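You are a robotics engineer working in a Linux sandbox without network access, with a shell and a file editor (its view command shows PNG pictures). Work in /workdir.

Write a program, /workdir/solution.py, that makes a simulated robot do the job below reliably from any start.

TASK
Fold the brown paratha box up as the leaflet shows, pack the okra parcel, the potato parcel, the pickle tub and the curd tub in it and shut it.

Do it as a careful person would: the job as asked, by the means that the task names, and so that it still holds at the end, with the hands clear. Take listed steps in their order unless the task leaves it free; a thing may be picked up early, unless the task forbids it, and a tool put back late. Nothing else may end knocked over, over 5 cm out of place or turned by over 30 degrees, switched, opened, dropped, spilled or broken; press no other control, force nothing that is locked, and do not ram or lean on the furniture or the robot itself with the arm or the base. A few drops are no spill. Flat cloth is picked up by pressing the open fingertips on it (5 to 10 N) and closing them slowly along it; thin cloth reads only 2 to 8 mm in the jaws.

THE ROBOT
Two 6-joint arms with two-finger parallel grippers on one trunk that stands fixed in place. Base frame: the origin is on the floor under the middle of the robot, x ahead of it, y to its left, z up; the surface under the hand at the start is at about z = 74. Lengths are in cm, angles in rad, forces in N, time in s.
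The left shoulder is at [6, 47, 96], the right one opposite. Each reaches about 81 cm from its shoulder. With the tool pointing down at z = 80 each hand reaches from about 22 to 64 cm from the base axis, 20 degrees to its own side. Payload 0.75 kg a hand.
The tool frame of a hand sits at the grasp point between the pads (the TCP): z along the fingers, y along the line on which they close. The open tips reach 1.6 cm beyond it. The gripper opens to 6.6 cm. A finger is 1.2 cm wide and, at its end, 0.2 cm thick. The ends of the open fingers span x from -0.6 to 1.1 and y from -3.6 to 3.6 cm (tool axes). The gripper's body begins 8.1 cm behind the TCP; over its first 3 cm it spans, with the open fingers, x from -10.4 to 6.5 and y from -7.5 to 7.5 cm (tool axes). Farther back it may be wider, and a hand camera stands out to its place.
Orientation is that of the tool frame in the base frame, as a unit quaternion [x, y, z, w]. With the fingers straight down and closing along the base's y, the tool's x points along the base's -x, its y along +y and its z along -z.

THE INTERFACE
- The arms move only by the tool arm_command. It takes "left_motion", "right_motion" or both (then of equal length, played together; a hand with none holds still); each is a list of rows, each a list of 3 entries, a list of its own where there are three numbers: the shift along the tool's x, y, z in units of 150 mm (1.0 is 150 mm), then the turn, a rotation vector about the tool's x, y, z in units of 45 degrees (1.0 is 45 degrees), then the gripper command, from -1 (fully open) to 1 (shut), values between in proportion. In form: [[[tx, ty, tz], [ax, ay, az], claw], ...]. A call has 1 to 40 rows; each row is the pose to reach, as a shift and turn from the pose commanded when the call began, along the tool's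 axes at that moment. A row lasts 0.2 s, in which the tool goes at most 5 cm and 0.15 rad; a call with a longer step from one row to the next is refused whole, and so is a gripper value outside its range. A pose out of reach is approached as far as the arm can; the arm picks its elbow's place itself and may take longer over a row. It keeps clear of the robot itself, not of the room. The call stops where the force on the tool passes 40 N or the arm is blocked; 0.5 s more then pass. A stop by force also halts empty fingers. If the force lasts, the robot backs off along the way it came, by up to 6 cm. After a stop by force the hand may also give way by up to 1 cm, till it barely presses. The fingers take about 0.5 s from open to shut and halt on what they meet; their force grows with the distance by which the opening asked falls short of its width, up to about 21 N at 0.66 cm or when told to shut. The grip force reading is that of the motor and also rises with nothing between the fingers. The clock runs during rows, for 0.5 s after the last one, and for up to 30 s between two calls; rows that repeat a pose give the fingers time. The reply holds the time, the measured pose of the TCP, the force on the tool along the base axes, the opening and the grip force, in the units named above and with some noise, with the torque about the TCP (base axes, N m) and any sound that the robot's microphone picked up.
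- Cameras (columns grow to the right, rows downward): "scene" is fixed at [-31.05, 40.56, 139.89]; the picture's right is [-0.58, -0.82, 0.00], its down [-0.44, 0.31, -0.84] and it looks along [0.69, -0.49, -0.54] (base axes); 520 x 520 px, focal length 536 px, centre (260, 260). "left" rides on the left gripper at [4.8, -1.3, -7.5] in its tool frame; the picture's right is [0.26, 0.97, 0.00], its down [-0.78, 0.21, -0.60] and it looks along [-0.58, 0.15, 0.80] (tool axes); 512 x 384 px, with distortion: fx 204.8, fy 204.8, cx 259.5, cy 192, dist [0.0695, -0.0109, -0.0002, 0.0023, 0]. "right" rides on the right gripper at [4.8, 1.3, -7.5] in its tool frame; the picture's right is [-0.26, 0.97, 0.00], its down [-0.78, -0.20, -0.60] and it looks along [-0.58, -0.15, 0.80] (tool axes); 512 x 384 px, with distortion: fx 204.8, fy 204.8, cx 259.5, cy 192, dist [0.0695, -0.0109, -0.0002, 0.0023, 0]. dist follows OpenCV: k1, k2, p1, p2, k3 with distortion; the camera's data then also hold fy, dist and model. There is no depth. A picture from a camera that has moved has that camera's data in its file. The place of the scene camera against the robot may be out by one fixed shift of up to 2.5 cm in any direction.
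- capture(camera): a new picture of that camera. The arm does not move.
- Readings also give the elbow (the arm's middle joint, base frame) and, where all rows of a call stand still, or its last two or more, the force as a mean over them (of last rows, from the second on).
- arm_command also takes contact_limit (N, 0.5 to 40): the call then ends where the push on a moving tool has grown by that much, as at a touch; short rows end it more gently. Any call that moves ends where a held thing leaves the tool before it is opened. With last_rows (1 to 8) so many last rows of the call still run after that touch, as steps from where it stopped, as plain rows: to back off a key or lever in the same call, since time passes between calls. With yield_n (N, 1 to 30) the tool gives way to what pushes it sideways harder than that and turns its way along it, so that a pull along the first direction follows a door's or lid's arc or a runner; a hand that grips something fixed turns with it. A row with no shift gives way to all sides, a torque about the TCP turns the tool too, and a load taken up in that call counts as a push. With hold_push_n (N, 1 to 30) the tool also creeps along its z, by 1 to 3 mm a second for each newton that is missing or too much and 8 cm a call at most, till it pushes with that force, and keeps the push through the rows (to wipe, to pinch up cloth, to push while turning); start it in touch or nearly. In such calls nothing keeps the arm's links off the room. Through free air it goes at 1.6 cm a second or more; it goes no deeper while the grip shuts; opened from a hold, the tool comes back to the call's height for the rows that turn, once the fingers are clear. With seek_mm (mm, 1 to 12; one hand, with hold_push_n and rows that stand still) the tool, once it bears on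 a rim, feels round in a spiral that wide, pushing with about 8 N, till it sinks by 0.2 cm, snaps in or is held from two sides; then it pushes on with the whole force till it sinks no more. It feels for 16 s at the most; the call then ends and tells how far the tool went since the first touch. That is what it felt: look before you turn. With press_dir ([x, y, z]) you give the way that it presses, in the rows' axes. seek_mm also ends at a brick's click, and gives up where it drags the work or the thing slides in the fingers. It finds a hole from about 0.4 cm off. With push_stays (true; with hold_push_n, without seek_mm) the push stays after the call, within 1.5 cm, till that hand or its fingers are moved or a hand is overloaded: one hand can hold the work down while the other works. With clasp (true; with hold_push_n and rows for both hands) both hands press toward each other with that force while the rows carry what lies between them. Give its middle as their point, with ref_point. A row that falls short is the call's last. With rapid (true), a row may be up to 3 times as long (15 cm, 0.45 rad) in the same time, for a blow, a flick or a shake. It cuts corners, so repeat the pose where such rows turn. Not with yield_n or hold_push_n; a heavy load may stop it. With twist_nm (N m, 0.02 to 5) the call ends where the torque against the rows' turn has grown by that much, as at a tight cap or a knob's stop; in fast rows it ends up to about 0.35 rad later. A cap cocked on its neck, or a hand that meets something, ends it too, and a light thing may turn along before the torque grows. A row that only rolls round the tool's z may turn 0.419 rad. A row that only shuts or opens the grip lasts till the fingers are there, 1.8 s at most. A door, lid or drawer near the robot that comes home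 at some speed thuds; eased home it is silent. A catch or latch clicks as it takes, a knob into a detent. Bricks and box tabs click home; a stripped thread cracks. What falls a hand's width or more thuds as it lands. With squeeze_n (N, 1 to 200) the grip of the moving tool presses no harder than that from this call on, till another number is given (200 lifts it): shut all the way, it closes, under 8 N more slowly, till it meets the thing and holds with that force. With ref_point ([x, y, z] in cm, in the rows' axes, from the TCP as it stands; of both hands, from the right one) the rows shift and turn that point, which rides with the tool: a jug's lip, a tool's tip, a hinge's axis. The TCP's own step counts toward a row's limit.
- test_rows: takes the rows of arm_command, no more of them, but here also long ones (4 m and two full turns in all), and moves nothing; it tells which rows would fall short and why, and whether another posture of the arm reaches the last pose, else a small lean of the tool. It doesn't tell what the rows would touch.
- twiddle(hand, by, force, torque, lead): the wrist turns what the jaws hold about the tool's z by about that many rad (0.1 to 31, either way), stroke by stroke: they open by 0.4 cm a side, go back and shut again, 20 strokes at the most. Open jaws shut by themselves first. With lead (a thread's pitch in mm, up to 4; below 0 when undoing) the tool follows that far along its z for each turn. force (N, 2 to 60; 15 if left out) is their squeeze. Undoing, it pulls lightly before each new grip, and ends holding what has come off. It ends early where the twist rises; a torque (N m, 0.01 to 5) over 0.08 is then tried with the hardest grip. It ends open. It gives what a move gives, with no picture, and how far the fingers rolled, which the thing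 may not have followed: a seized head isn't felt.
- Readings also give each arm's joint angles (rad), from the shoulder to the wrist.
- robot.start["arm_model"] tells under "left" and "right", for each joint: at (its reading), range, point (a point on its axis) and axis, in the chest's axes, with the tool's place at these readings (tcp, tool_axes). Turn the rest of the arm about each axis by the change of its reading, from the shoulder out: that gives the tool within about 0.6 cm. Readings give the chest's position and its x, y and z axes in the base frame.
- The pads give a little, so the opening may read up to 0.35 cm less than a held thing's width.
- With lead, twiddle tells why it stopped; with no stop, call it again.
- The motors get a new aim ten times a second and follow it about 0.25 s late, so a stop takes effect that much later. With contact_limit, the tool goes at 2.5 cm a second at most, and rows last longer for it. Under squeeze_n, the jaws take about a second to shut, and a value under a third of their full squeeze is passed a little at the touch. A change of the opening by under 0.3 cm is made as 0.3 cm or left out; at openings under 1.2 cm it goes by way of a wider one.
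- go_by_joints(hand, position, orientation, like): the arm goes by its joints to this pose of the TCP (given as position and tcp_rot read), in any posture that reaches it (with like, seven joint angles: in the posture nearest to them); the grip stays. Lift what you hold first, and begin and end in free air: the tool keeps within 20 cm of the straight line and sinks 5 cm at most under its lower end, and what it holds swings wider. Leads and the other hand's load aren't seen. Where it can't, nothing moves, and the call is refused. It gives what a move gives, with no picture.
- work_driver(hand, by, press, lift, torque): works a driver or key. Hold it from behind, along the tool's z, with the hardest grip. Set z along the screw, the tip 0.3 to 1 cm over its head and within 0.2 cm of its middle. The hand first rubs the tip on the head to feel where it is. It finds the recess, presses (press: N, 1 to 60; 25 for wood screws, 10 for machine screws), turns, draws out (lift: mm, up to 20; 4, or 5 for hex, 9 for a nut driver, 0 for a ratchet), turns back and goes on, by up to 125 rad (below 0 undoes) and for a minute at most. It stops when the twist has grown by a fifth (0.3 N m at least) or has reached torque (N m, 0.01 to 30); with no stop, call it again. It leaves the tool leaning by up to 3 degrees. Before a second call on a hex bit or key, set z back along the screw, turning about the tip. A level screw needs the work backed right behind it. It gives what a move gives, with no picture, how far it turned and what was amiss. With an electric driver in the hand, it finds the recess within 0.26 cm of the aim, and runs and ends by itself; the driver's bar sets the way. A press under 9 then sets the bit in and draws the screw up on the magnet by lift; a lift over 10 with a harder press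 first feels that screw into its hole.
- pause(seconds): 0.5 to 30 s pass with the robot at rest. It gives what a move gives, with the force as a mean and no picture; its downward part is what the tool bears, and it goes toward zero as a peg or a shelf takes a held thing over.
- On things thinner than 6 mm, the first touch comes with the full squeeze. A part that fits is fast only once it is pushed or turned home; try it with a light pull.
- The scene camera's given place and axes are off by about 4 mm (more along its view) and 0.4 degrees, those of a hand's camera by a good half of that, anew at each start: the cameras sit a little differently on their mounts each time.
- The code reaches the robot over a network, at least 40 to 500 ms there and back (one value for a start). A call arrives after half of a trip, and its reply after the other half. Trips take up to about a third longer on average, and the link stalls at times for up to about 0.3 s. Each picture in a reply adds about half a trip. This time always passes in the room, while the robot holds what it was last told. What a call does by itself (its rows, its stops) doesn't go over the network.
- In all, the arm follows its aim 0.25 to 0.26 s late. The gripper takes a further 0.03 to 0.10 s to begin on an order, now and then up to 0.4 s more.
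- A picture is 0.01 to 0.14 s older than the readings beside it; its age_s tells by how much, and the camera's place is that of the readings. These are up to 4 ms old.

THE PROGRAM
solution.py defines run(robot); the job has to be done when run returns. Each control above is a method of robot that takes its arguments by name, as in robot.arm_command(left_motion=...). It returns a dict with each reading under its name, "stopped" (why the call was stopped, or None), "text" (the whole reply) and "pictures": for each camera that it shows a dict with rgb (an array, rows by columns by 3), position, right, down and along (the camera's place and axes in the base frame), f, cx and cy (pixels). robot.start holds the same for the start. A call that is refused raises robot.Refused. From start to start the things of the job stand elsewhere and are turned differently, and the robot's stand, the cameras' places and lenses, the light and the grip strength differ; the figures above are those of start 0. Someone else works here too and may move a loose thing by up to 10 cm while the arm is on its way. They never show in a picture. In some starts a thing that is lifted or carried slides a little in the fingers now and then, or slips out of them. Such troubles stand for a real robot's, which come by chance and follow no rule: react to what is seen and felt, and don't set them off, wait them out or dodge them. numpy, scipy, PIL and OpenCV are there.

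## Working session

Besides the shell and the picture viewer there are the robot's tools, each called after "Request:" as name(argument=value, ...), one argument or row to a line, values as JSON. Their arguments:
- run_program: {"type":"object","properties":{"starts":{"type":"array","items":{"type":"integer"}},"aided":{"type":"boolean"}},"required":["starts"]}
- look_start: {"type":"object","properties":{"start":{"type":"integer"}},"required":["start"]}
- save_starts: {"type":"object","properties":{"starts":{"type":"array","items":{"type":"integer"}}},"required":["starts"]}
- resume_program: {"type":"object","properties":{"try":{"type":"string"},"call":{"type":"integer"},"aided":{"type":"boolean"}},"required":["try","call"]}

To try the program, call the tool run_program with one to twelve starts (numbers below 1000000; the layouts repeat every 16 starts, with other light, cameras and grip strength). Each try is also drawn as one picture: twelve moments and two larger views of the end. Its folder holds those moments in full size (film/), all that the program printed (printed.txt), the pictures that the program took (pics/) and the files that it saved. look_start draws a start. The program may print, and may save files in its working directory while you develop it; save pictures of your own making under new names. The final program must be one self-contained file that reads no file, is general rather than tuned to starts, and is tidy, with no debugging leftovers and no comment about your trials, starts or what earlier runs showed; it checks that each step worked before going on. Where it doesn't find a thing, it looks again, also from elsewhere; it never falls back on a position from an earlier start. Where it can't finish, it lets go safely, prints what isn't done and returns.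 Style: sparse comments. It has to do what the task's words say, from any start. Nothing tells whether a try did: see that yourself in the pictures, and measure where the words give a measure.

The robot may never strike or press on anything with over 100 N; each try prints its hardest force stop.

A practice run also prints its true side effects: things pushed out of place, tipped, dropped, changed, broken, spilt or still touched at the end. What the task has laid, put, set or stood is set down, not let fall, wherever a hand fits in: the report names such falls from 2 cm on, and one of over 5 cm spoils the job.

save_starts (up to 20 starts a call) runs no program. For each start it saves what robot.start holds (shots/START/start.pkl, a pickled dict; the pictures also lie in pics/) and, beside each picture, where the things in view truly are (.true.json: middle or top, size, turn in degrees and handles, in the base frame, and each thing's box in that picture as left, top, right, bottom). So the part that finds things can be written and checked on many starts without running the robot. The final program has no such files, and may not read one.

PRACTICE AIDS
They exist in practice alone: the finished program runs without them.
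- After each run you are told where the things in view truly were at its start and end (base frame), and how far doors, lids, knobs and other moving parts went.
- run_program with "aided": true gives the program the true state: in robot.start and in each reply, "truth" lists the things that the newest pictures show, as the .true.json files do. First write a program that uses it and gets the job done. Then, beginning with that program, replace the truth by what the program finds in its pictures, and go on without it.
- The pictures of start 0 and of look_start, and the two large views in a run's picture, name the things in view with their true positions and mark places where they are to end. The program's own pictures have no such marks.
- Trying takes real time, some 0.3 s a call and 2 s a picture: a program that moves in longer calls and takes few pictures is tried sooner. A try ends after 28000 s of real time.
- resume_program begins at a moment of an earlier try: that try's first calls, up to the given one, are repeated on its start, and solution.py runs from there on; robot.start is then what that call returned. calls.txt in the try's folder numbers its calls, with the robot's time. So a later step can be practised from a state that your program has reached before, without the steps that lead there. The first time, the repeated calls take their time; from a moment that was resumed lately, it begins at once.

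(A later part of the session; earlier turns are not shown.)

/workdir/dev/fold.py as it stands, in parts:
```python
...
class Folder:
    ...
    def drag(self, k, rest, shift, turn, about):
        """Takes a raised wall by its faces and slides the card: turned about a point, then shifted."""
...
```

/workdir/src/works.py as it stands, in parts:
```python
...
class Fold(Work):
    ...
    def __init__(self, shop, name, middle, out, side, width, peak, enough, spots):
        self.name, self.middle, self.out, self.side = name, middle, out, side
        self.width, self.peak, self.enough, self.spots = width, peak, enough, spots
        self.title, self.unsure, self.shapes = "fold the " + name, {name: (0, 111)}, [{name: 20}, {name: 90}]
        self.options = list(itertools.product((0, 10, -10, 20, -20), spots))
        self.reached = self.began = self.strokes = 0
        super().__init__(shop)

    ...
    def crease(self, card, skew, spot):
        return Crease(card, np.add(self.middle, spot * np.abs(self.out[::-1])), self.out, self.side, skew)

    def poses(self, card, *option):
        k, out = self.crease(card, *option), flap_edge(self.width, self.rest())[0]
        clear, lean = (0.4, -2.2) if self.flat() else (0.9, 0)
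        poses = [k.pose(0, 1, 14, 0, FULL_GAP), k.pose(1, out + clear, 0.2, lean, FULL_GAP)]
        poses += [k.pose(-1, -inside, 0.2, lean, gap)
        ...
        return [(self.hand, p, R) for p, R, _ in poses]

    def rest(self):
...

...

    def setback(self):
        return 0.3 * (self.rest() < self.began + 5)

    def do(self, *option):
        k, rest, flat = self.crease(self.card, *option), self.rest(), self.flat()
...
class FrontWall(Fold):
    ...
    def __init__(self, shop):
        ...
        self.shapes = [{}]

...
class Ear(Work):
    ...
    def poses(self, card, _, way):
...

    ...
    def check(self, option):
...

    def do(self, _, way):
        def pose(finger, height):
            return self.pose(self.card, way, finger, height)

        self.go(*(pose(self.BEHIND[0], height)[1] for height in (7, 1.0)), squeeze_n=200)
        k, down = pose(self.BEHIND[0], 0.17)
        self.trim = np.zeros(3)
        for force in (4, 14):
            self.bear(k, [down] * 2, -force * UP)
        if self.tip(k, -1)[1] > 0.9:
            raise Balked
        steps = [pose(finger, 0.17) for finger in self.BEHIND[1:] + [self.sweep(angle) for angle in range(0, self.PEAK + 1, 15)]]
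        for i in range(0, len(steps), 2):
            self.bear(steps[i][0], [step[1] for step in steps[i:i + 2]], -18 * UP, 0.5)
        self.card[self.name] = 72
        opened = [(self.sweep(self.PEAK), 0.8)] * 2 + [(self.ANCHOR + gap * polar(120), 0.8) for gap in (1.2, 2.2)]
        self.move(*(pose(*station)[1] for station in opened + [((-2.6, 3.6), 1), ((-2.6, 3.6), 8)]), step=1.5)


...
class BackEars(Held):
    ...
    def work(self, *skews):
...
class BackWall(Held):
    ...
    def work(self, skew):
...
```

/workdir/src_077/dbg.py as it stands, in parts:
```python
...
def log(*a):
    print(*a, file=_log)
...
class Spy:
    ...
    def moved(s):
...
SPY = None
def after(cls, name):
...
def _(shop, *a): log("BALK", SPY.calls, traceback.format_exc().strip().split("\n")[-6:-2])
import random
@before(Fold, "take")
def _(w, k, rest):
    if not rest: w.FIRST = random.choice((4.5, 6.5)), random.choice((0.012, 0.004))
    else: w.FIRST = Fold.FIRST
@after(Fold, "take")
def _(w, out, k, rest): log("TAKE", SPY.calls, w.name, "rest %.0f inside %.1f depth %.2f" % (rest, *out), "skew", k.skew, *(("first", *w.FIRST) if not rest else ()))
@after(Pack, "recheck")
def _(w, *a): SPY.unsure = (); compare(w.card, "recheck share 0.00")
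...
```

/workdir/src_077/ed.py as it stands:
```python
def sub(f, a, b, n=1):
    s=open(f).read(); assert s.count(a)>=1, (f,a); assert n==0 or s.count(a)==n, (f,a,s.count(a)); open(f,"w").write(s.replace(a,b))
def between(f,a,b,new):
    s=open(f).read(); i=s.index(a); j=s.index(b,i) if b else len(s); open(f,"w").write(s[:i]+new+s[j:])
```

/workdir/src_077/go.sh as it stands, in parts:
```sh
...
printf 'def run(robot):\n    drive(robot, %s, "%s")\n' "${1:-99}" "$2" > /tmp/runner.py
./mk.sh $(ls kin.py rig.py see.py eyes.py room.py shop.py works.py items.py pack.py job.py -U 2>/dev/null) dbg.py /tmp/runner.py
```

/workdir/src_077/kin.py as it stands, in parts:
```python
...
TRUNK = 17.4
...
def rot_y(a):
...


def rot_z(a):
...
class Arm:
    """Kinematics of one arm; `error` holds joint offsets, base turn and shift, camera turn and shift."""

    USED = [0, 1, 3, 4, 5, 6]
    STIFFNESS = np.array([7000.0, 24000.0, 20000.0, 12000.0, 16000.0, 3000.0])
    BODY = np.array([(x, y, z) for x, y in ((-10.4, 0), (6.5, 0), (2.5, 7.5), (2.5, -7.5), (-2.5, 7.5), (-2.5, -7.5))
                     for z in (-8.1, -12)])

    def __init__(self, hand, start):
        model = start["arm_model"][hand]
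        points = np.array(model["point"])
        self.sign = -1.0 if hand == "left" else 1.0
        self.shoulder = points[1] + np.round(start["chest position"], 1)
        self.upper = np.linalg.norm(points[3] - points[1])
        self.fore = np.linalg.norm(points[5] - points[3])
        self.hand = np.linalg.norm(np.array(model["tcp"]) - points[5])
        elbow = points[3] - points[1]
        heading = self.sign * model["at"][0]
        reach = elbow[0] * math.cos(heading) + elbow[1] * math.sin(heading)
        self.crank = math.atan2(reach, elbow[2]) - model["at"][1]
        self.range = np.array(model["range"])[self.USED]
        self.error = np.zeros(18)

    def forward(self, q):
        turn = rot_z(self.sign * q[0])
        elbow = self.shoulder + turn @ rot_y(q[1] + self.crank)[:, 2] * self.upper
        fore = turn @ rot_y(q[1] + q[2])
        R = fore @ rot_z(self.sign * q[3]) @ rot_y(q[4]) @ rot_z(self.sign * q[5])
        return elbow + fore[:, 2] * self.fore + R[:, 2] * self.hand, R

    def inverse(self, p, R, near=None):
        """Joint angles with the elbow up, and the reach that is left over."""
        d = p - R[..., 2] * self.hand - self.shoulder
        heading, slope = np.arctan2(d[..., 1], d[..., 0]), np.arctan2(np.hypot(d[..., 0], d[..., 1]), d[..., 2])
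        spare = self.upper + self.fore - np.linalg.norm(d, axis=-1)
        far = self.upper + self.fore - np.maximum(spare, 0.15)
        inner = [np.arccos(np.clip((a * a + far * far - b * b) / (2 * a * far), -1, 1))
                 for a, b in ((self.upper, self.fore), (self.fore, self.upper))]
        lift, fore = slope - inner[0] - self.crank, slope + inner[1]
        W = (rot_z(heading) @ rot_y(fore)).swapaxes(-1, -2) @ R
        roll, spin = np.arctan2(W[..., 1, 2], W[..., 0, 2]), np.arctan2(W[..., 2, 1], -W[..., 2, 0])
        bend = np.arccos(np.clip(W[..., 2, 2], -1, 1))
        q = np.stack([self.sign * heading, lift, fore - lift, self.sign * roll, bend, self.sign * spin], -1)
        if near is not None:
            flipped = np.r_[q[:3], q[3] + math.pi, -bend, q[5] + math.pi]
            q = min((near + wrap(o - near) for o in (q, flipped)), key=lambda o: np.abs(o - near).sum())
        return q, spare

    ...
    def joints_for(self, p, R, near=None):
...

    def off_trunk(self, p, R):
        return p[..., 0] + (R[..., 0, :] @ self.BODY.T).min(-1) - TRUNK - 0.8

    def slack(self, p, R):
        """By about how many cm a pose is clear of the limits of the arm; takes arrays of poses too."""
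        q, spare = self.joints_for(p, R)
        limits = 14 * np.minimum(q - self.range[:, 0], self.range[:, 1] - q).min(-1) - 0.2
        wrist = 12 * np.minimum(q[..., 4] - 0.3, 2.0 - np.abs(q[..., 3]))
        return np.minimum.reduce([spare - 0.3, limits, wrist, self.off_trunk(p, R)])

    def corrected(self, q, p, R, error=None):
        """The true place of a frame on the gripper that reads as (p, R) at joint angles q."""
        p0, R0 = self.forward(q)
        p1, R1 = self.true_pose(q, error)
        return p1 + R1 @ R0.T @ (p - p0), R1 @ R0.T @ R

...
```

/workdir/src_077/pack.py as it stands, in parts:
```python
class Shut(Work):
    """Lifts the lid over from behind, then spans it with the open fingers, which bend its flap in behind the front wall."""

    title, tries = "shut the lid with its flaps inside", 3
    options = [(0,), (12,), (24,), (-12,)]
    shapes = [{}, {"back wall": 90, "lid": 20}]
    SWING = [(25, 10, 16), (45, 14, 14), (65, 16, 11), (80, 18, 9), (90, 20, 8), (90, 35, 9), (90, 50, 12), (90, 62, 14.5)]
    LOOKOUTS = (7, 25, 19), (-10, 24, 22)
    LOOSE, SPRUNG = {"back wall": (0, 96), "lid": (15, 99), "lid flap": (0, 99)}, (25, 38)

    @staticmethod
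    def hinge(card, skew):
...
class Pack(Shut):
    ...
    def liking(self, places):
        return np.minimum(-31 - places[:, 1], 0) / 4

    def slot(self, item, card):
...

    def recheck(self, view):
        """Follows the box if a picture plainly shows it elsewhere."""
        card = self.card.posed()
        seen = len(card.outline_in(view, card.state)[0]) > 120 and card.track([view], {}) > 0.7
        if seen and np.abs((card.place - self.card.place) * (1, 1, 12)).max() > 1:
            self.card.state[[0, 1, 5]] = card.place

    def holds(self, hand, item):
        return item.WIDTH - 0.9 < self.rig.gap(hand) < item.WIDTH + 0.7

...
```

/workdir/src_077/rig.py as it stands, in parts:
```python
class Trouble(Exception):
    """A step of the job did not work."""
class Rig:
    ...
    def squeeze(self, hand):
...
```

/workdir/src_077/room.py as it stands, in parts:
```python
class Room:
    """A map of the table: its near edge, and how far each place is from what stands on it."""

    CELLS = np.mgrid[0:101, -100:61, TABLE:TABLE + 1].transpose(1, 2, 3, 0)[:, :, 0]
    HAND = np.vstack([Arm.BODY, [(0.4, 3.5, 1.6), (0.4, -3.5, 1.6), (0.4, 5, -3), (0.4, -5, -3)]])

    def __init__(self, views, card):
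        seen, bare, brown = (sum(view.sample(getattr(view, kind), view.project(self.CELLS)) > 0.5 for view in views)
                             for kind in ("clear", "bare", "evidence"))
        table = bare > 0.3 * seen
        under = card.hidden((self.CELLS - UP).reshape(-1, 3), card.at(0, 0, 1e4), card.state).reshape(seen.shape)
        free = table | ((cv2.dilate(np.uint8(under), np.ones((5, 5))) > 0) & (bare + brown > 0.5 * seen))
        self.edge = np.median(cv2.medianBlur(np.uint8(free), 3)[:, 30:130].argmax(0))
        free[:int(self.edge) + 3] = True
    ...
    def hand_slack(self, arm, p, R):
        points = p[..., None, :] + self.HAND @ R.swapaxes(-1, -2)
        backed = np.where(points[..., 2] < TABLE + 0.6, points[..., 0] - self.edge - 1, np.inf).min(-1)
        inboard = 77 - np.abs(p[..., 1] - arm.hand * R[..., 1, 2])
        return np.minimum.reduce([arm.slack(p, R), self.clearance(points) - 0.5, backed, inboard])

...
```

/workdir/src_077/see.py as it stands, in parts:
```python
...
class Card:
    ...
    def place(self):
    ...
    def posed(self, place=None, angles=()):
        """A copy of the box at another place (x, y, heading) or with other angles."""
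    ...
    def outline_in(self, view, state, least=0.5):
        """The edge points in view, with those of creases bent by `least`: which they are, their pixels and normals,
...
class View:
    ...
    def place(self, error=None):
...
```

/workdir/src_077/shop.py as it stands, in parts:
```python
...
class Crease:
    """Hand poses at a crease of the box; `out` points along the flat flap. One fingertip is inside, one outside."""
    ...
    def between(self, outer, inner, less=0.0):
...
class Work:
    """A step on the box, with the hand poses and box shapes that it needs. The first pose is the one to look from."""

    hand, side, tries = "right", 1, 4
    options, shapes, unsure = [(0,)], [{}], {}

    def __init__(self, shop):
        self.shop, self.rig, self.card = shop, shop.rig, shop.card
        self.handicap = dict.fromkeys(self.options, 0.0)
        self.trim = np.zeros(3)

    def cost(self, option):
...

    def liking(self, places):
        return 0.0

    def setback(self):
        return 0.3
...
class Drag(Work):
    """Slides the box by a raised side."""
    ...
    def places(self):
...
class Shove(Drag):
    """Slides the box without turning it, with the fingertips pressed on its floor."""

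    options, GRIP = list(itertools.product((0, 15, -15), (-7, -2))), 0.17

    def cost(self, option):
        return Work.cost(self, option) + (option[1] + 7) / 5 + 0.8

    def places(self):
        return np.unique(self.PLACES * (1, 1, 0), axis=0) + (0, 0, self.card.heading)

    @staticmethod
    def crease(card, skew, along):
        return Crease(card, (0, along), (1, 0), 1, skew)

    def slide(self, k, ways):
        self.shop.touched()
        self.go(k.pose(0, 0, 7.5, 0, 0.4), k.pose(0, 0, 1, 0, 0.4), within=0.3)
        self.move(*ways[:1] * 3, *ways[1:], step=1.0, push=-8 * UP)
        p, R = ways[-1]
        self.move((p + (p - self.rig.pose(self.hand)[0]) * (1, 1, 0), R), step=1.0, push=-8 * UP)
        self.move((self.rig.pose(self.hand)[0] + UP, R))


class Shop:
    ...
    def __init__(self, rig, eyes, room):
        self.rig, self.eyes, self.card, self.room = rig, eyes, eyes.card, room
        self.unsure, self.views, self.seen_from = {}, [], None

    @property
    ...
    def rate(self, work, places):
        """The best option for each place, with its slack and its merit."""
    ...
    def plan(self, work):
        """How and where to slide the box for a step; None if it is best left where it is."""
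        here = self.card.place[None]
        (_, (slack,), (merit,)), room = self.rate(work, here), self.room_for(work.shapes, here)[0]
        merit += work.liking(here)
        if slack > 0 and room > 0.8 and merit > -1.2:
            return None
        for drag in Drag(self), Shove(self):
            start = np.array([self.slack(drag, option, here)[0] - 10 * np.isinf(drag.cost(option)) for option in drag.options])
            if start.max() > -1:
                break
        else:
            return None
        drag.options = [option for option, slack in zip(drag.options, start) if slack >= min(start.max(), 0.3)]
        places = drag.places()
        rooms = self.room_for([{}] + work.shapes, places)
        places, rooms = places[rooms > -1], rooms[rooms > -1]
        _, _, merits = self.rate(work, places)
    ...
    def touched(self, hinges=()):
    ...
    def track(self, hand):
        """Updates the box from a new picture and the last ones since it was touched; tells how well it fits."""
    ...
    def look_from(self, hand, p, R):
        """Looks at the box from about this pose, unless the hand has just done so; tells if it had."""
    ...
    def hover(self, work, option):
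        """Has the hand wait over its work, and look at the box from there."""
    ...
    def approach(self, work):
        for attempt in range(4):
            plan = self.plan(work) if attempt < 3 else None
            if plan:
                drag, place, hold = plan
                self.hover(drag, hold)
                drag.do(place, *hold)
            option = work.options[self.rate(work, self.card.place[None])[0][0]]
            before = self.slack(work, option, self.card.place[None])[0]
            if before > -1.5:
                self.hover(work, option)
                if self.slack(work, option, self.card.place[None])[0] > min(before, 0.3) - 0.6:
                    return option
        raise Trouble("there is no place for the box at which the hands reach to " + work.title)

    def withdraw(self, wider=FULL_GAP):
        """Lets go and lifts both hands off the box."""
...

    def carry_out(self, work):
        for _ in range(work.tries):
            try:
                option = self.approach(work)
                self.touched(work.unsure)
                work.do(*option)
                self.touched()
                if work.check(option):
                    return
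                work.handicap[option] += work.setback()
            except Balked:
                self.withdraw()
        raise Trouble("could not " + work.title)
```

```bash
cd /workdir/src; cat > /tmp/e2.py <<'EOF'
from ed import *
between("kin.py", "    BODY = np.array(", "\n    def __init__(self, hand, start):", '''    BULK = np.array([(-8.4, 0, -11.5), (3.35, 0, -8.7), (0, 0, -16.1)]
                    + [(x, sign * y, z) for x, y, z in ((0.25, 4.5, -6.2), (0, 4.8, -9.4), (0.2, 1.4, -0.4)) for sign in (1, -1)])
''')
between("kin.py", "    def forward(self, q):", "    def inverse(", '''    def forward(self, q):
        q = np.moveaxis(q, -1, 0)
        turn = rot_z(self.sign * q[0])
        elbow = self.shoulder + (turn @ rot_y(q[1] + self.crank))[..., 2] * self.upper
        fore = turn @ rot_y(q[1] + q[2])
        R = fore @ rot_z(self.sign * q[3]) @ rot_y(q[4]) @ rot_z(self.sign * q[5])
        return elbow + fore[..., 2] * self.fore + R[..., 2] * self.hand, R

''')
between("kin.py", "    def off_trunk(self, p, R):", "    def corrected(", '''    def off_trunk(self, p, R):
        """How far a pose, as the robot reads it, is from where the robot begins to shy away from its own trunk."""
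        return p[..., 0] + (R[..., 0, :] @ self.BULK.T).min(-1) - TRUNK - 3.65

    def slack(self, p, R, pressing=False):
        """By about how many cm a pose is clear of the limits of the arm; takes arrays of poses too."""
        q, spare = self.joints_for(p, R)
        low, high = self.range[:, 0], self.range[:, 1] - (0, 0.025 * pressing, 0, 0, 0, 0)
        limits = 14 * np.minimum(q - low, high - q).min(-1) - 0.2
        wrist = 12 * np.minimum(q[..., 4] - 0.3, 2.0 - np.abs(q[..., 3]))
        return np.minimum.reduce([spare - 0.3, limits, wrist, self.off_trunk(*self.forward(q))])

''')
sub("room.py", "    HAND = np.vstack([Arm.BODY, [(0.4, 3.5, 1.6), (0.4, -3.5, 1.6), (0.4, 5, -3), (0.4, -5, -3)]])\n",
'''    HAND = np.array([(x, y, z) for x, y in ((-10.4, 0), (6.5, 0), (2.5, 7.5), (2.5, -7.5), (-2.5, 7.5), (-2.5, -7.5)) for z in (-8.1, -12)]
                    + [(0.4, 3.5, 1.6), (0.4, -3.5, 1.6), (0.4, 5, -3), (0.4, -5, -3)])
''')
sub("room.py", "arm.slack(p, R), self.clearance", "arm.slack(p, R, True), self.clearance")
between("pack.py", "    def recheck(self, view):", "    def holds(", '''    def recheck(self, view):
        """Takes a proper look at the box if a picture suggests that it has moved."""
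        card = self.card.posed()
        seen = len(card.outline_in(view, card.state)[0]) > 120 and card.track([view], {}) > 0.7
        if seen and np.abs((card.place - self.card.place) * (1, 1, 12)).max() > 1:
            self.shop.touched()
            self.shop.look_from(*self.poses(self.card, 0)[0])

''')
sub("shop.py", '''    options, GRIP = list(itertools.product((0, 15, -15), (-7, -2))), 0.17

    def cost(self, option):
        return Work.cost(self, option) + (option[1] + 7) / 5 + 0.8
''', '''    options, GRIP = list(itertools.product((0, 15, -15), (-7, -2), (0, 5, -5))), 0.17

    def cost(self, option):
        return Work.cost(self, option) + (option[1] + 7) / 5 + abs(option[2]) / 8 + 0.8
''')
sub("shop.py", '''    def crease(card, skew, along):
        return Crease(card, (0, along), (1, 0), 1, skew)''', '''    def crease(card, skew, along, across):
        return Crease(card, (across, along), (1, 0), 1, skew)''')
sub("shop.py", '''    def liking(self, places):
        return 0.0
''', '''    def liking(self, places):
        """Places at which the step has failed are liked less."""
        return -0.5 * sum(np.exp(-(((places - place) * (1, 1, 15)) ** 2).sum(1) / 12) for place in self.failures)
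''')
sub("shop.py", '''        self.trim = np.zeros(3)

    def cost(self, option):
        return self.handicap[option] + abs(option[0]) / 25
''', '''        self.trim, self.failures = np.zeros(3), []

    def cost(self, option):
        return self.handicap[option] + abs(option[0]) / 25

    def blame(self, option, place):
        self.handicap[option] += 0.4
        self.failures.append(place)
''')
sub("shop.py", '''    def setback(self):
        return 0.3

''', '''    def gained(self):
        return False

''')
sub("works.py", '''    def setback(self):
        return 0.3 * (self.rest() < self.began + 5)
''', '''    def gained(self):
        return self.rest() > self.began + 5
''')
sub("pack.py", "        return np.minimum(-31 - places[:, 1], 0) / 4\n", "        return super().liking(places) + np.minimum(-31 - places[:, 1], 0) / 4\n")
sub("shop.py", "        self.unsure, self.views, self.seen_from = {}, [], None\n", "        self.unsure, self.views, self.seen_from, self.slides, self.trying = {}, [], None, (), None\n")
sub("shop.py", '''        for drag in Drag(self), Shove(self):
            start = np.array([self.slack(drag, option, here)[0] - 10 * np.isinf(drag.cost(option)) for option in drag.options])
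''', '''        for drag in map(copy.copy, self.slides):
            start = np.array([self.slack(drag, option, here)[0] - 2 * drag.handicap[option] - 10 * np.isinf(drag.cost(option))
                              for option in drag.options])
''')
sub("shop.py", '''                drag, place, hold = plan
                self.hover(drag, hold)
                drag.do(place, *hold)
            option = work.options[self.rate(work, self.card.place[None])[0][0]]
''', '''                drag, place, hold = plan
                self.trying = drag, hold
                self.hover(drag, hold)
                drag.do(place, *hold)
            option = work.options[self.rate(work, self.card.place[None])[0][0]]
            self.trying = work, option
''')
between("shop.py", "    def carry_out(self, work):", None, '''    def carry_out(self, work):
        self.slides = Drag(self), Shove(self)
        for _ in range(work.tries):
            try:
                option = self.approach(work)
                self.touched(work.unsure)
                work.do(*option)
                self.touched()
                if work.check(option):
                    return
                if not work.gained():
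                    work.blame(option, self.card.place)
            except Balked:
                step, option = self.trying
                step.blame(option, self.card.place)
                self.withdraw()
        raise Trouble("could not " + work.title)
''')
sub("shop.py", 'hand, side, tries = "right", 1, 4', 'hand, side, tries = "right", 1, 6')
between("dbg.py", "import random\n", '@after(Pack, "recheck")', '''import random
@after(Fold, "take")
def _(w, out, k, rest): log("TAKE", SPY.calls, w.name, "rest %.0f inside %.1f depth %.2f" % (rest, *out), "skew", k.skew)
@after(Fold, "pick")
def _(w, out, k, rest): log("TAKE", SPY.calls, w.name, "rest %.0f inside %.1f depth %.2f" % (rest, *out), "skew", k.skew, "pick sq %.1f" % w.rig.squeeze(w.hand))
@after(Fold, "swing")
def _(w, out, *a): log("BEND", SPY.calls, "to %.0f" % out)
''')
EOF
PYTHONPATH=. python3 /tmp/e2.py; grep -n "def place" -A3 see.py; grep -n "def posed" -A12 see.py; cat t11.py; cat go.sh
```

```text
85:    def place(self):
86-        return vec(*self.state[:2], self.heading)
87-
88-    def posed(self, place=None, angles=()):
--
108:    def placed(self, panel, points, state=None):
109-        R, t = self.frames(state)
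110-        return np.einsum("...ij,...j->...i", R[panel], points) + t[panel]
111-
--
298:    def place(self, error=None):
299-        self.p, self.R = self.arm.camera(self.joints, *self.read, error)
300-
301-    def project(self, points):
88:    def posed(self, place=None, angles=()):
89-        """A copy of the box at another place (x, y, heading) or with other angles."""
90-        other = copy.copy(self)
91-        other.state = self.state.copy()
92-        other.state[[0, 1, 5]] = self.place if place is None else place
93-        for name in angles:
94-            other[name] = angles[name]
95-        return other
96-
97-    def rim(self):
98-        return self.placed(self.edge_panel[::4], self.edge[::4])
99-
100-    def frames(self, state=None):
"""smoke test with a robot that follows its commands"""
from lib import *
import traceback
class Refused(Exception): pass
class Bot:
    Refused=Refused
    def __init__(s,i):
        s.start=start(i); s.r={k:v for k,v in s.start.items() if k not in("pictures","arm_model")}
        s.arms={h:Arm(h,s.start) for h in HANDS}
        s.q={h:np.array(s.r[h+"_joint angles"])[Arm.USED] for h in HANDS}
        s.calls=s.rows=s.pics=0; s.width={h:0 for h in HANDS}; s.click=0; s.worst=9; s.where=""
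    def arm_command(s,left_motion=None,right_motion=None,**kw):
        h="left" if left_motion else "right"; m=left_motion or right_motion
        assert 1<=len(m)<=40
        a=s.arms[h]; p0,R0=a.forward(s.q[h]); p,R=p0,R0
        for t,w,c in m:
            p1,R1=p0+R0@np.array(t)*15,R0@rot(np.array(w)*math.pi/4)
            assert np.linalg.norm(p1-p)<=5 and np.linalg.norm(rotvec(R.T@R1))<=0.15 and -1<=c<=1 and np.isfinite(t+w).all()
            p,R=p1,R1; s.q[h],spare=a.inverse(p,R,s.q[h])
            lim=min(14*np.minimum(s.q[h]-a.range[:,0],a.range[:,1]-s.q[h]).min(),spare,a.off_trunk(p,R)+0.8)
            if lim<0: print("      LIMIT",s.calls,h,p,"%.1f"%lim,s.q[h],[f.name for f in traceback.extract_stack()[-7:-2]]) if s.where!=s.calls else 0; s.where=s.calls
        q=np.zeros(7); q[Arm.USED]=s.q[h]; s.calls+=1; s.rows+=len(m)
        s.r=dict(s.r,stopped=None,text="heard: click, click" if s.click else ""); s.r[h+"_joint angles"]=list(q); s.r[h+"_position"]=list(p)
        s.r[h+"_finger_gap"]=max(min(3.3-3.39*c,6.6),s.width[h]); s.r[h+"_finger_force"]=9; s.r[h+"_ft_force"]=[0,0,20]
        return s.r
    def go_by_joints(s,hand,position,orientation,like):
        s.q[hand]=np.array(like)[Arm.USED]; s.calls+=1
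        s.r=dict(s.r,stopped=None,text=""); s.r[hand+"_joint angles"]=list(like); s.r[hand+"_position"]=list(position); return s.r
class V:
    def __init__(s): s.clear=s.bare=np.ones((9,9))
    def project(s,p): return p[...,:2]*0+4
    sample=staticmethod(View.sample)
def view(self,hand): B.pics+=1; return V()
Eyes.view=view
Arm.give=lambda *a:np.zeros(6)
Arm.droop=lambda *a:(np.zeros(6),np.zeros(6))
Card.track=lambda self,view,unsure:0.9
def spot(self,view,near,reach):
    t=TRUE[self.name]
    if np.linalg.norm(t[:2]-near[:2])>reach+1: return 0,vec(*near[:3],0)
    return 0.9,vec(*t[:2],near[2],t[3])
Item.spot=spot
Pack.recheck=lambda *a:None
_b=Pack.bring
def bring(self,hand,item,p,R):
    B.width[hand]=B.r[hand+"_finger_gap"]=item.WIDTH; ok=_b(self,hand,item,p,R); B.width[hand]=0
    return ok
Pack.bring=bring
_rc=Pack.recheck
def recheck(self,view): TRUE[self.last[0].name]=self.last[4].copy()
Pack.recheck=recheck
_r=Pack.route
def route(self,item):
    t=time.time(); w=self.last=_r(self,item); print("      route",w[0].name,w[1],w[2],w[3]*(1,1,1,57.3),w[4]*(1,1,1,57.3),"%.1fs"%(time.time()-t)); return w
Pack.route=route
_l=Roll.latch
def latch(self,*a):
    B.click=1; r=_l(self,*a); B.click=0; return r
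Roll.latch=latch
_h=Held.do
def hdo(self,*o): _h(self,*o)
Held.do=hdo
_p=Shop.plan
def plan(self,work):
    t=time.time(); pl=_p(self,work); b,s,m=self.rate(work,self.card.place[None]); room=self.room_for(work.shapes,self.card.place[None])[0]
    if pl or s[0]<0.3 or room<0: print("   ",work.title[-22:],work.options[b[0]],"slack %.1f room %.1f"%(s[0],room),*(("->",np.round(pl[1]*(1,1,57.3)),pl[2]) if pl else ()),"%.1fs"%(time.time()-t))
    return pl
Shop.plan=plan
for i in map(int,sys.argv[1].split(',')):
    B=Bot(i); J=Job(B); room=Room.__new__(Room); room.edge,room.distance,J.eyes.card.state,err=pickle.load(open(f'/tmp/room{i}.pkl','rb'))
    T=load(sorted(glob.glob(f"/workdir/runs/063_start{i}/p*.pkl"))[19])["truth"]
    TRUE={n:vec(*T[n]["centre"][:2],74,math.radians(T[n].get("yaw",0))) for n in [o.name for o in order()]}
    for h in HANDS: J.rig.arms[h].error=err[h]; J.rig.give_up(h)
    J.shop=Shop(J.rig,J.eyes,room); print(i,J.eyes.card.place*(1,1,57.3))
    out=[]
    for s in J.steps[1:]:
        c=B.calls,B.rows,B.pics
        try: s()
        except Exception: traceback.print_exc(limit=-3); break
        out.append("%s %d/%d/%d"%(s.__name__,B.calls-c[0],B.rows-c[1],B.pics-c[2]))
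    print("  ",*out)
#!/bin/bash
# go.sh [last step] [resume glob]
cd /workdir/src
printf 'def run(robot):\n    drive(robot, %s, "%s")\n' "${1:-99}" "$2" > /tmp/runner.py
./mk.sh $(ls kin.py rig.py see.py eyes.py room.py shop.py works.py items.py pack.py job.py -U 2>/dev/null) dbg.py /tmp/runner.py
```

```bash
cd /workdir/src; sed -i 's/title, tries = "shut the lid with its flaps inside", 3/title, tries = "shut the lid with its flaps inside", 5/' pack.py; sed -i 's/a.off_trunk(p,R)+0.8/a.off_trunk(p,R)+0.5/' t11.py; timeout 570 python3 t11.py 0,2,3,4,5,7,8,13 2>&1 | grep -v route | cut -c1-170
```

```text
0 [ 30.64 -18.85 -36.57]
    fold the right side (20, 5) slack 0.5 room -7.7 -> [ 40. -30.   0.] (0, 0, 1) 0.9s
    wall over and latch it (-33, 12) slack -2.6 room 5.1 -> [ 36. -16. -28.] (0, 0, 1) 1.0s
    fold the lid flap (20, 2) slack -1.1 room -7.2 -> [ 37. -16.  -8.] (0, 0, 1) 1.2s
    old the right lid wing (10, 2) slack -2.2 room 0.8 -> [ 40. -26.  12.] (0, 0, 1) 1.1s
    t the back ears square (-35, -12, 25) slack -10.4 room 4.0 -> [ 35. -14.   4.] (0, 0, 1) 1.8s
    pack the box (-12,) slack 2.0 room 6.1 -> [ 35. -26.  20.] (0, 0, 1) 0.8s
   sides 109/551/18 ears 48/345/8 inner_wall 48/259/9 front_wall 31/161/7 roll 44/188/5 lid_flaps 98/548/17 back_ears 23/167/5 back_wall 16/114/3 pack 105/559/19 shut 20/
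2 [ 35.12 -37.     3.26]
    fold the left side (20, 2) slack 2.0 room -0.5 -> [ 32. -32.   3.] (0, -7, 0) 0.2s
    fold the right side (0, -5) slack -4.4 room -1.7 -> [ 40. -30.  -4.] (0, 0, 1) 0.7s
    wall over and latch it (-33, 12) slack -2.3 room 4.1 -> [ 32. -18.   8.] (0, 0, 1) 0.7s
    old the right lid wing (-20, -2) slack -0.9 room 2.5 -> [ 35. -36.  12.] (0, 0, 1) 0.7s
    fold the left lid wing (0, 0) slack -5.0 room 4.9 -> [ 40. -20. -12.] (0, 0, 1) 0.8s
    t the back ears square (-35, -12, 25) slack -1.7 room 3.9 -> [ 35. -18.  -8.] (0, 0, 1) 1.3s
    pack the box (0,) slack 1.8 room 2.8 -> [ 35. -26.  20.] (0, 0, 1) 0.6s
   sides 115/583/19 ears 48/345/8 inner_wall 48/263/9 front_wall 31/161/7 roll 44/193/5 lid_flaps 98/539/17 back_ears 23/162/5 back_wall 16/116/3 pack 68/377/13 shut 20/1
3 [ 36.28 -30.27  12.94]
    fold the left side (20, 2) slack 2.0 room 0.6 -> [ 33. -34.  13.] (0, -7, 0) 0.2s
    fold the right side (0, -5) slack -2.2 room -2.4 -> [ 39. -34.  -4.] (0, 0, 1) 0.5s
    wall over and latch it (-25, 12) slack -2.3 room 5.0 -> [ 31. -20.  -4.] (0, 0, 1) 0.7s
    old the right lid wing (0, 2) slack -6.8 room -3.1 -> [ 36. -35.  16.] (0, 0, 1) 0.7s
    t the back ears square (-25, -12, 25) slack -19.2 room 5.0 -> [ 33. -17.  -8.] (0, 0, 1) 1.3s
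    pack the box (0,) slack 1.8 room 0.8 -> [ 35. -26.  20.] (0, 0, 1) 0.5s
   sides 115/587/19 ears 48/374/8 inner_wall 48/259/9 front_wall 31/161/7 roll 44/191/5 lid_flaps 91/501/16 back_ears 23/169/5 back_wall 16/116/3 pack 68/394/13 shut 20/2
4 [ 42.96 -26.1   -5.82]
    fold the right side (0, 5) slack -0.8 room 4.9 -> [ 46. -26.  -8.] (0, 0, 1) 1.2s
    wall over and latch it (-25, 12) slack -4.9 room 8.1 -> [ 38. -18. -24.] (0, 0, 1) 1.2s
    fold the lid flap (-20, 0) slack -2.4 room -3.1 -> [ 40. -18.  -8.] (0, 0, 1) 1.7s
    old the right lid wing (0, 2) slack -6.6 room 3.8 -> [ 45. -20.  12.] (0, 0, 1) 1.5s
    t the back ears square (-35, -12, 25) slack -6.1 room 4.2 -> [ 40. -12.   4.] (0, 0, 1) 2.7s
    pack the box (-12,) slack -1.2 room 4.3 -> [ 35. -26.  20.] (0, 0, 1) 1.0s
   sides 109/556/18 ears 48/371/8 inner_wall 48/263/9 front_wall 31/161/7 roll 44/185/5 lid_flaps 98/547/17 back_ears 23/161/5 back_wall 16/113/3 pack 111/623/21 shut 20/
5 [ 49.79 -27.42   9.14]
    fold the right side (0, -2) slack 1.6 room 0.2 -> [ 49. -32.   9.] (0, -7, 0) 0.2s
    fold the left side (10, 2) slack 0.3 room 4.7 0.1s
    wall over and latch it (-25, 12) slack -4.9 room 8.4 -> [ 37. -18. -24.] (0, 0, 1) 1.2s
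    fold the lid flap (-20, 2) slack -2.2 room -4.1 -> [ 40. -20. -12.] (0, 0, 1) 1.6s
    old the right lid wing (-20, 0) slack -2.0 room 1.7 -> [ 44. -23.   8.] (0, 0, 1) 1.6s
    t the back ears square (-35, -12, 25) slack -7.9 room 6.0 -> [ 35. -16.  -4.] (0, 0, 1) 2.6s
    pack the box (-12,) slack 1.0 room 2.9 -> [ 46. -29. -24.] (0, 0, 1) 0.9s
   sides 109/567/19 ears 48/362/8 inner_wall 48/255/9 front_wall 31/161/7 roll 44/188/5 lid_flaps 98/543/17 back_ears 23/168/5 back_wall 16/116/3 pack 85/509/17 shut 20/2
7 [ 33.42 -26.09 -24.88]
    fold the right side (20, 5) slack 0.2 room -3.9 -> [ 41. -29. -20.] (0, 0, 1) 0.9s
    wall over and latch it (-25, 12) slack -2.4 room 7.4 -> [ 33. -18.   0.] (0, 0, 1) 0.9s
    fold the left lid wing (20, 2) slack -0.2 room 4.8 -> [ 45. -18. -24.] (0, 0, 1) 0.9s
    t the back ears square (-35, -12, 25) slack -1.7 room 4.3 -> [ 34. -16.  -4.] (0, 0, 1) 1.9s
    pack the box (0,) slack 0.4 room 4.0 -> [ 35. -26.  20.] (0, 0, 1) 0.7s
   sides 109/556/18 ears 48/359/8 inner_wall 48/263/9 front_wall 31/164/7 roll 44/191/5 lid_flaps 91/499/16 back_ears 23/168/5 back_wall 16/116/3 pack 79/445/15 shut 20/2
8 [ 42.32 -11.48 -15.59]
    fold the left side (0, -2) slack 2.0 room -2.0 -> [ 40. -18. -16.] (0, -7, 0) 0.3s
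    fold the inner wall (0, -2) slack -0.5 room 6.4 -> [ 40. -20.  -4.] (0, 0, 1) 1.8s
    wall over and latch it (-25, 12) slack -2.8 room 11.2 -> [ 37. -18. -24.] (0, 0, 1) 1.5s
    fold the lid flap (0, 2) slack -1.3 room -4.1 -> [ 38. -18.  -8.] (0, 0, 1) 2.1s
    old the right lid wing (-20, 0) slack -2.1 room 1.8 -> [ 43. -18.  12.] (0, 0, 1) 2.0s
    t the back ears square (-35, -12, 25) slack -4.0 room 8.8 -> [ 39. -12.   4.] (0, 0, 1) 3.1s
    pack the box (-12,) slack -0.9 room 7.5 -> [ 46. -29. -24.] (0, 0, 1) 1.3s
   sides 109/555/19 ears 48/360/8 inner_wall 55/289/10 front_wall 31/164/7 roll 44/184/5 lid_flaps 98/549/17 back_ears 23/162/5 back_wall 16/113/3 pack 105/607/19 shut 20
13 [ 39.83 -15.18   9.98]
    fold the right side (0, -2) slack 2.0 room -1.6 -> [ 40. -24.  10.] (0, -7, 0) 0.2s
    wall over and latch it (-33, 12) slack -2.2 room 4.8 -> [ 37. -17. -28.] (0, 0, 1) 1.3s
    fold the lid flap (20, 2) slack -0.5 room -6.2 -> [ 39. -17. -12.] (0, 0, 1) 1.7s
    old the right lid wing (0, 2) slack -2.2 room 0.7 -> [ 42. -16.   8.] (0, 0, 1) 1.6s
    t the back ears square (-35, -12, 25) slack -1.5 room 5.8 -> [ 39. -12.   4.] (0, 0, 1) 2.4s
    pack the box (-12,) slack -0.9 room 7.1 -> [ 35. -26.  20.] (0, 0, 1) 1.1s
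   sides 109/565/19 ears 48/360/8 inner_wall 48/260/9 front_wall 31/161/7 roll 44/188/5 lid_flaps 98/547/17 back_ears 23/163/5 back_wall 16/113/3 pack 94/511/17 shut 20/1
```

```bash
cd /workdir/src; ./go.sh; python3 -c "import ast;ast.parse(open('/workdir/solution.py').read())"; cp -r ../src ../src_078
```

```text
(no output)
```

Request:
run_program(
  starts=[48,50,51,52,53,55,56,57,58,60,62,63],
  aided=true,
)

```text
start 48: the program ran to its end; ended at 1480 s after 935 calls; force stops 2, the hardest at 60 N; side effects: none; picture: runs/078_start48/film.png
truly, at the start (base frame, cm): brown paratha box middle [30.2, -18.8, 74.1], turned 143.0 degrees; okra parcel middle [43.9, 25.2, 75.6], turned -124.0 degrees; brown paratha box inside top [30.2, -18.9, 74.2], turned 143.0 degrees; potato parcel middle [40.2, 19.5, 75.6], turned -122.0 degrees; pickle tub middle [54.4, 18.8, 75.8], turned -123.0 degrees; curd tub middle [50.5, 12.7, 75.8], turned -123.0 degrees; brown paratha box front wall middle [37.8, -8.8, 74.1], turned to -0.0 degrees (shut 90.0, open 0.0); brown paratha box wall top middle [39.5, -6.5, 74.1], turned to -0.0 degrees (shut 90.0, open 0.0); brown paratha box inner wall middle [41.1, -4.3, 74.1], turned to -0.0 degrees (shut 90.0, open 0.0); brown paratha box right front ear middle [28.1, -1.4, 74.1], turned to -0.0 degrees (shut 90.0, open 0.0); brown paratha box right side middle [20.4, -11.5, 74.1], turned to 0.0 degrees (shut 90.0, open 0.0); brown paratha box left front ear middle [47.6, -16.0, 74.1], turned to -0.0 degrees (shut 90.0, open 0.0); brown paratha box left side middle [40.0, -26.2, 74.1], turned to -0.0 degrees (shut 90.0, open 0.0); brown paratha box back wall middle [22.7, -28.9, 74.1], turned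 to -0.0 degrees (shut 90.0, open 0.0); order tray middle [46.1, 19.8, 74.6], turned -123.0 degrees; brown paratha box left back ear middle [32.5, -36.1, 74.1], turned to 0.0 degrees (shut 90.0, open 0.0)
truly, at the end (base frame, cm): brown paratha box inside top [34.5, -26.2, 74.2], turned -161.0 degrees; brown paratha box right back ear middle [31.2, -37.5, 76.7], turned to 89.5 degrees (shut 90.0, open 0.0); brown paratha box back wall middle [37.8, -35.6, 76.7], turned to 87.8 degrees (shut 90.0, open 0.0); brown paratha box right lid wing middle [26.0, -29.2, 77.1], turned to 95.6 degrees (shut 90.0, open 0.0); brown paratha box right side middle [25.4, -29.3, 76.7], turned to 89.3 degrees (shut 90.0, open 0.0); brown paratha box lid middle [34.7, -26.6, 79.2], turned to 92.9 degrees (shut 90.0, open 0.0); order tray middle [46.1, 19.8, 74.6], turned -123.0 degrees; brown paratha box left side middle [43.6, -22.9, 76.7], turned to 89.5 degrees (shut 90.0, open 0.0); brown paratha box wall top middle [31.3, -16.9, 79.3], turned to 85.5 degrees (shut 90.0, open 0.0); brown paratha box lid flap middle [31.5, -17.5, 76.9], turned to 87.0 degrees (shut 90.0, open 0.0); brown paratha box front wall middle [31.2, -16.7, 76.7], turned to 89.5 degrees (shut 90.0, open 0.0)
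truly, parts that move: brown paratha box front wall turns from 90 (shut) to 0 (open) degrees: -0 at the start, -2.4 to 90.7 on the way, 89.5 at the end; brown paratha box wall top turns from 90 (shut) to 0 (open) degrees: -0 at the start, -0.7 to 88.3 on the way, 85.5 at the end; brown paratha box inner wall turns from 90 (shut) to 0 (open) degrees: -0 at the start, -0.1 to 151 on the way, 93.7 at the end; brown paratha box right front ear turns from 90 (shut) to 0 (open) degrees: -0 at the start, -71.9 to 132.1 on the way, 89.6 at the end; brown paratha box right side turns from 90 (shut) to 0 (open) degrees: 0 at the start, 0 to 162.2 on the way, 89.3 at the end; brown paratha box left front ear turns from 90 (shut) to 0 (open) degrees: -0 at the start, -48 to 127 on the way, 89.6 at the end; brown paratha box left side turns from 90 (shut) to 0 (open) degrees: -0 at the start, -0 to 154.9 on the way, 89.5 at the end; brown paratha box back wall turns from 90 (shut) to 0 (open) degrees: -0 at the start, -1 to 87.8 on the way, 87.8 at the end

start 50: the program ran to its end; ended at 1510 s after 778 calls; force stops 0; side effects: none; picture: runs/078_start50/film.png
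truly, at the start (base frame, cm): brown paratha box middle [34.7, -37.1, 74.1], turned -177.0 degrees; okra parcel middle [44.2, 1.4, 75.6], turned 99.0 degrees; brown paratha box inside top [34.7, -37.2, 74.2], turned -177.0 degrees; potato parcel middle [43.0, 8.1, 75.6], turned 101.0 degrees; pickle tub middle [32.1, -1.0, 75.8], turned 100.0 degrees; curd tub middle [30.8, 6.1, 75.8], turned 100.0 degrees; order tray middle [38.9, 3.9, 74.6], turned 100.0 degrees; brown paratha box left side middle [46.9, -36.5, 74.1], turned to 0.0 degrees (shut 90.0, open 0.0); leaflet middle [64.8, -30.0, 87.3], turned -89.0 degrees; brown paratha box left front ear middle [46.2, -23.8, 74.1], turned to -0.0 degrees (shut 90.0, open 0.0); brown paratha box front wall middle [34.0, -24.6, 74.1], turned to -0.0 degrees (shut 90.0, open 0.0); brown paratha box wall top middle [33.9, -21.7, 74.1], turned to -0.0 degrees (shut 90.0, open 0.0); brown paratha box inner wall middle [33.7, -18.9, 74.1], turned to -0.0 degrees (shut 90.0, open 0.0); brown paratha box left back ear middle [47.6, -48.9, 74.1], turned to 0.0 degrees (shut 90.0, open 0.0); brown paratha box back wall middle [35.4, -49.7, 74.1], turned to -0.0 degrees (shut 90.0, open 0.0); brown paratha box right side middle [22.5, -37.8, 74.1], turned to 0.0 degrees (shut 90.0, open 0.0)
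truly, at the end (base frame, cm): brown paratha box inside top [32.8, -21.1, 74.2], turned -159.0 degrees; brown paratha box right back ear middle [29.9, -32.6, 76.7], turned to 89.6 degrees (shut 90.0, open 0.0); brown paratha box back wall middle [36.4, -30.4, 76.7], turned to 87.7 degrees (shut 90.0, open 0.0); brown paratha box right lid wing middle [24.2, -24.6, 77.1], turned to 91.7 degrees (shut 90.0, open 0.0); brown paratha box right side middle [23.7, -24.5, 76.7], turned to 89.3 degrees (shut 90.0, open 0.0); brown paratha box lid middle [32.9, -21.6, 79.2], turned to 92.7 degrees (shut 90.0, open 0.0); order tray middle [38.8, 4.5, 74.6], turned 98.0 degrees; brown paratha box left side middle [41.7, -17.5, 76.7], turned to 89.7 degrees (shut 90.0, open 0.0)
truly, parts that move: brown paratha box left side turns from 90 (shut) to 0 (open) degrees: 0 at the start, 0 to 165.3 on the way, 89.7 at the end; brown paratha box left front ear turns from 90 (shut) to 0 (open) degrees: -0 at the start, -77.3 to 131.7 on the way, 89.6 at the end; brown paratha box front wall turns from 90 (shut) to 0 (open) degrees: -0 at the start, -1.4 to 90.5 on the way, 89.5 at the end; brown paratha box wall top turns from 90 (shut) to 0 (open) degrees: -0 at the start, -0.4 to 88.2 on the way, 85.7 at the end; brown paratha box inner wall turns from 90 (shut) to 0 (open) degrees: -0 at the start, -0.2 to 145 on the way, 93.5 at the end; brown paratha box left back ear turns from 90 (shut) to 0 (open) degrees: 0 at the start, -82 to 172 on the way, 89.5 at the end; brown paratha box back wall turns from 90 (shut) to 0 (open) degrees: -0 at the start, -0.3 to 90.5 on the way, 87.7 at the end; brown paratha box right side turns from 90 (shut) to 0 (open) degrees: 0 at the start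, 0 to 150.8 on the way, 89.3 at the end

start 51: the program ran to its end; ended at 1591 s after 833 calls; force stops 1, the hardest at 40 N; side effects: none; picture: runs/078_start51/film.png
truly, at the start (base frame, cm): brown paratha box middle [36.4, -29.6, 74.1], turned -166.0 degrees; okra parcel middle [37.1, 1.5, 75.6], turned 24.0 degrees; brown paratha box inside top [36.4, -29.8, 74.2], turned -166.0 degrees; potato parcel middle [43.2, 4.3, 75.6], turned 26.0 degrees; pickle tub middle [31.7, 12.6, 75.8], turned 25.0 degrees; curd tub middle [38.3, 15.6, 75.8], turned 25.0 degrees; brown paratha box front wall middle [33.4, -17.4, 74.1], turned to -0.0 degrees (shut 90.0, open 0.0); brown paratha box wall top middle [32.7, -14.7, 74.1], turned to -0.0 degrees (shut 90.0, open 0.0); brown paratha box inner wall middle [32.1, -11.9, 74.1], turned to 0.0 degrees (shut 90.0, open 0.0); brown paratha box left front ear middle [45.2, -14.5, 74.1], turned to -0.0 degrees (shut 90.0, open 0.0); brown paratha box left side middle [48.2, -26.8, 74.1], turned to 0.0 degrees (shut 90.0, open 0.0); brown paratha box right front ear middle [21.6, -20.2, 74.1], turned to -0.0 degrees (shut 90.0, open 0.0); brown paratha box right side middle [24.5, -32.5, 74.1], turned to 0.0 degrees (shut 90.0, open 0.0); order tray middle [38.1, 7.3, 74.6], turned 25.0 degrees; brown paratha box back wall middle [39.3, -41.9, 74.1], turned to -0.0 degrees (shut 90.0, open 0.0); brown paratha box left back ear middle [51.1, -38.9, 74.1], turned to 0.0 degrees (shut 90.0, open 0.0)
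truly, at the end (base frame, cm): brown paratha box inside top [32.6, -19.7, 74.2], turned -159.0 degrees; brown paratha box right back ear middle [29.7, -31.2, 76.7], turned to 89.5 degrees (shut 90.0, open 0.0); brown paratha box back wall middle [36.2, -29.0, 76.7], turned to 87.8 degrees (shut 90.0, open 0.0); okra tiffin tier middle [37.3, 62.5, 76.4], turned -90.0 degrees; brown paratha box right lid wing middle [24.1, -23.1, 77.1], turned to 92.7 degrees (shut 90.0, open 0.0); brown paratha box right side middle [23.6, -23.1, 76.7], turned to 89.6 degrees (shut 90.0, open 0.0); brown paratha box lid middle [32.8, -20.1, 79.2], turned to 93.1 degrees (shut 90.0, open 0.0); tiffin lid middle [49.6, 60.5, 75.3], turned -90.0 degrees; order tray middle [38.2, 8.8, 74.6], turned 24.0 degrees; leaflet middle [65.5, -32.9, 87.3], turned -85.0 degrees; tiffin handle middle [59.6, 58.5, 76.4], turned -90.0 degrees
truly, parts that move: brown paratha box front wall turns from 90 (shut) to 0 (open) degrees: -0 at the start, -2.8 to 90.5 on the way, 89.5 at the end; brown paratha box wall top turns from 90 (shut) to 0 (open) degrees: -0 at the start, -0.3 to 90.2 on the way, 89 at the end; brown paratha box inner wall turns from 90 (shut) to 0 (open) degrees: 0 at the start, 0 to 151.6 on the way, 90.2 at the end; brown paratha box left front ear turns from 90 (shut) to 0 (open) degrees: -0 at the start, -79.1 to 130.7 on the way, 89.6 at the end; brown paratha box left side turns from 90 (shut) to 0 (open) degrees: 0 at the start, 0 to 164.9 on the way, 89.3 at the end; brown paratha box right front ear turns from 90 (shut) to 0 (open) degrees: -0 at the start, -71.5 to 128.8 on the way, 89.6 at the end; brown paratha box right side turns from 90 (shut) to 0 (open) degrees: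 0 at the start, 0 to 161.6 on the way, 89.6 at the end; brown paratha box back wall turns from 90 (shut) to 0 (open) degrees: -0 at the start, -1.1 to 90.5 on the way, 87.8 at the end

start 52: the program ran to its end; ended at 1421 s after 851 calls; force stops 0; side effects: none; picture: runs/078_start52/film.png
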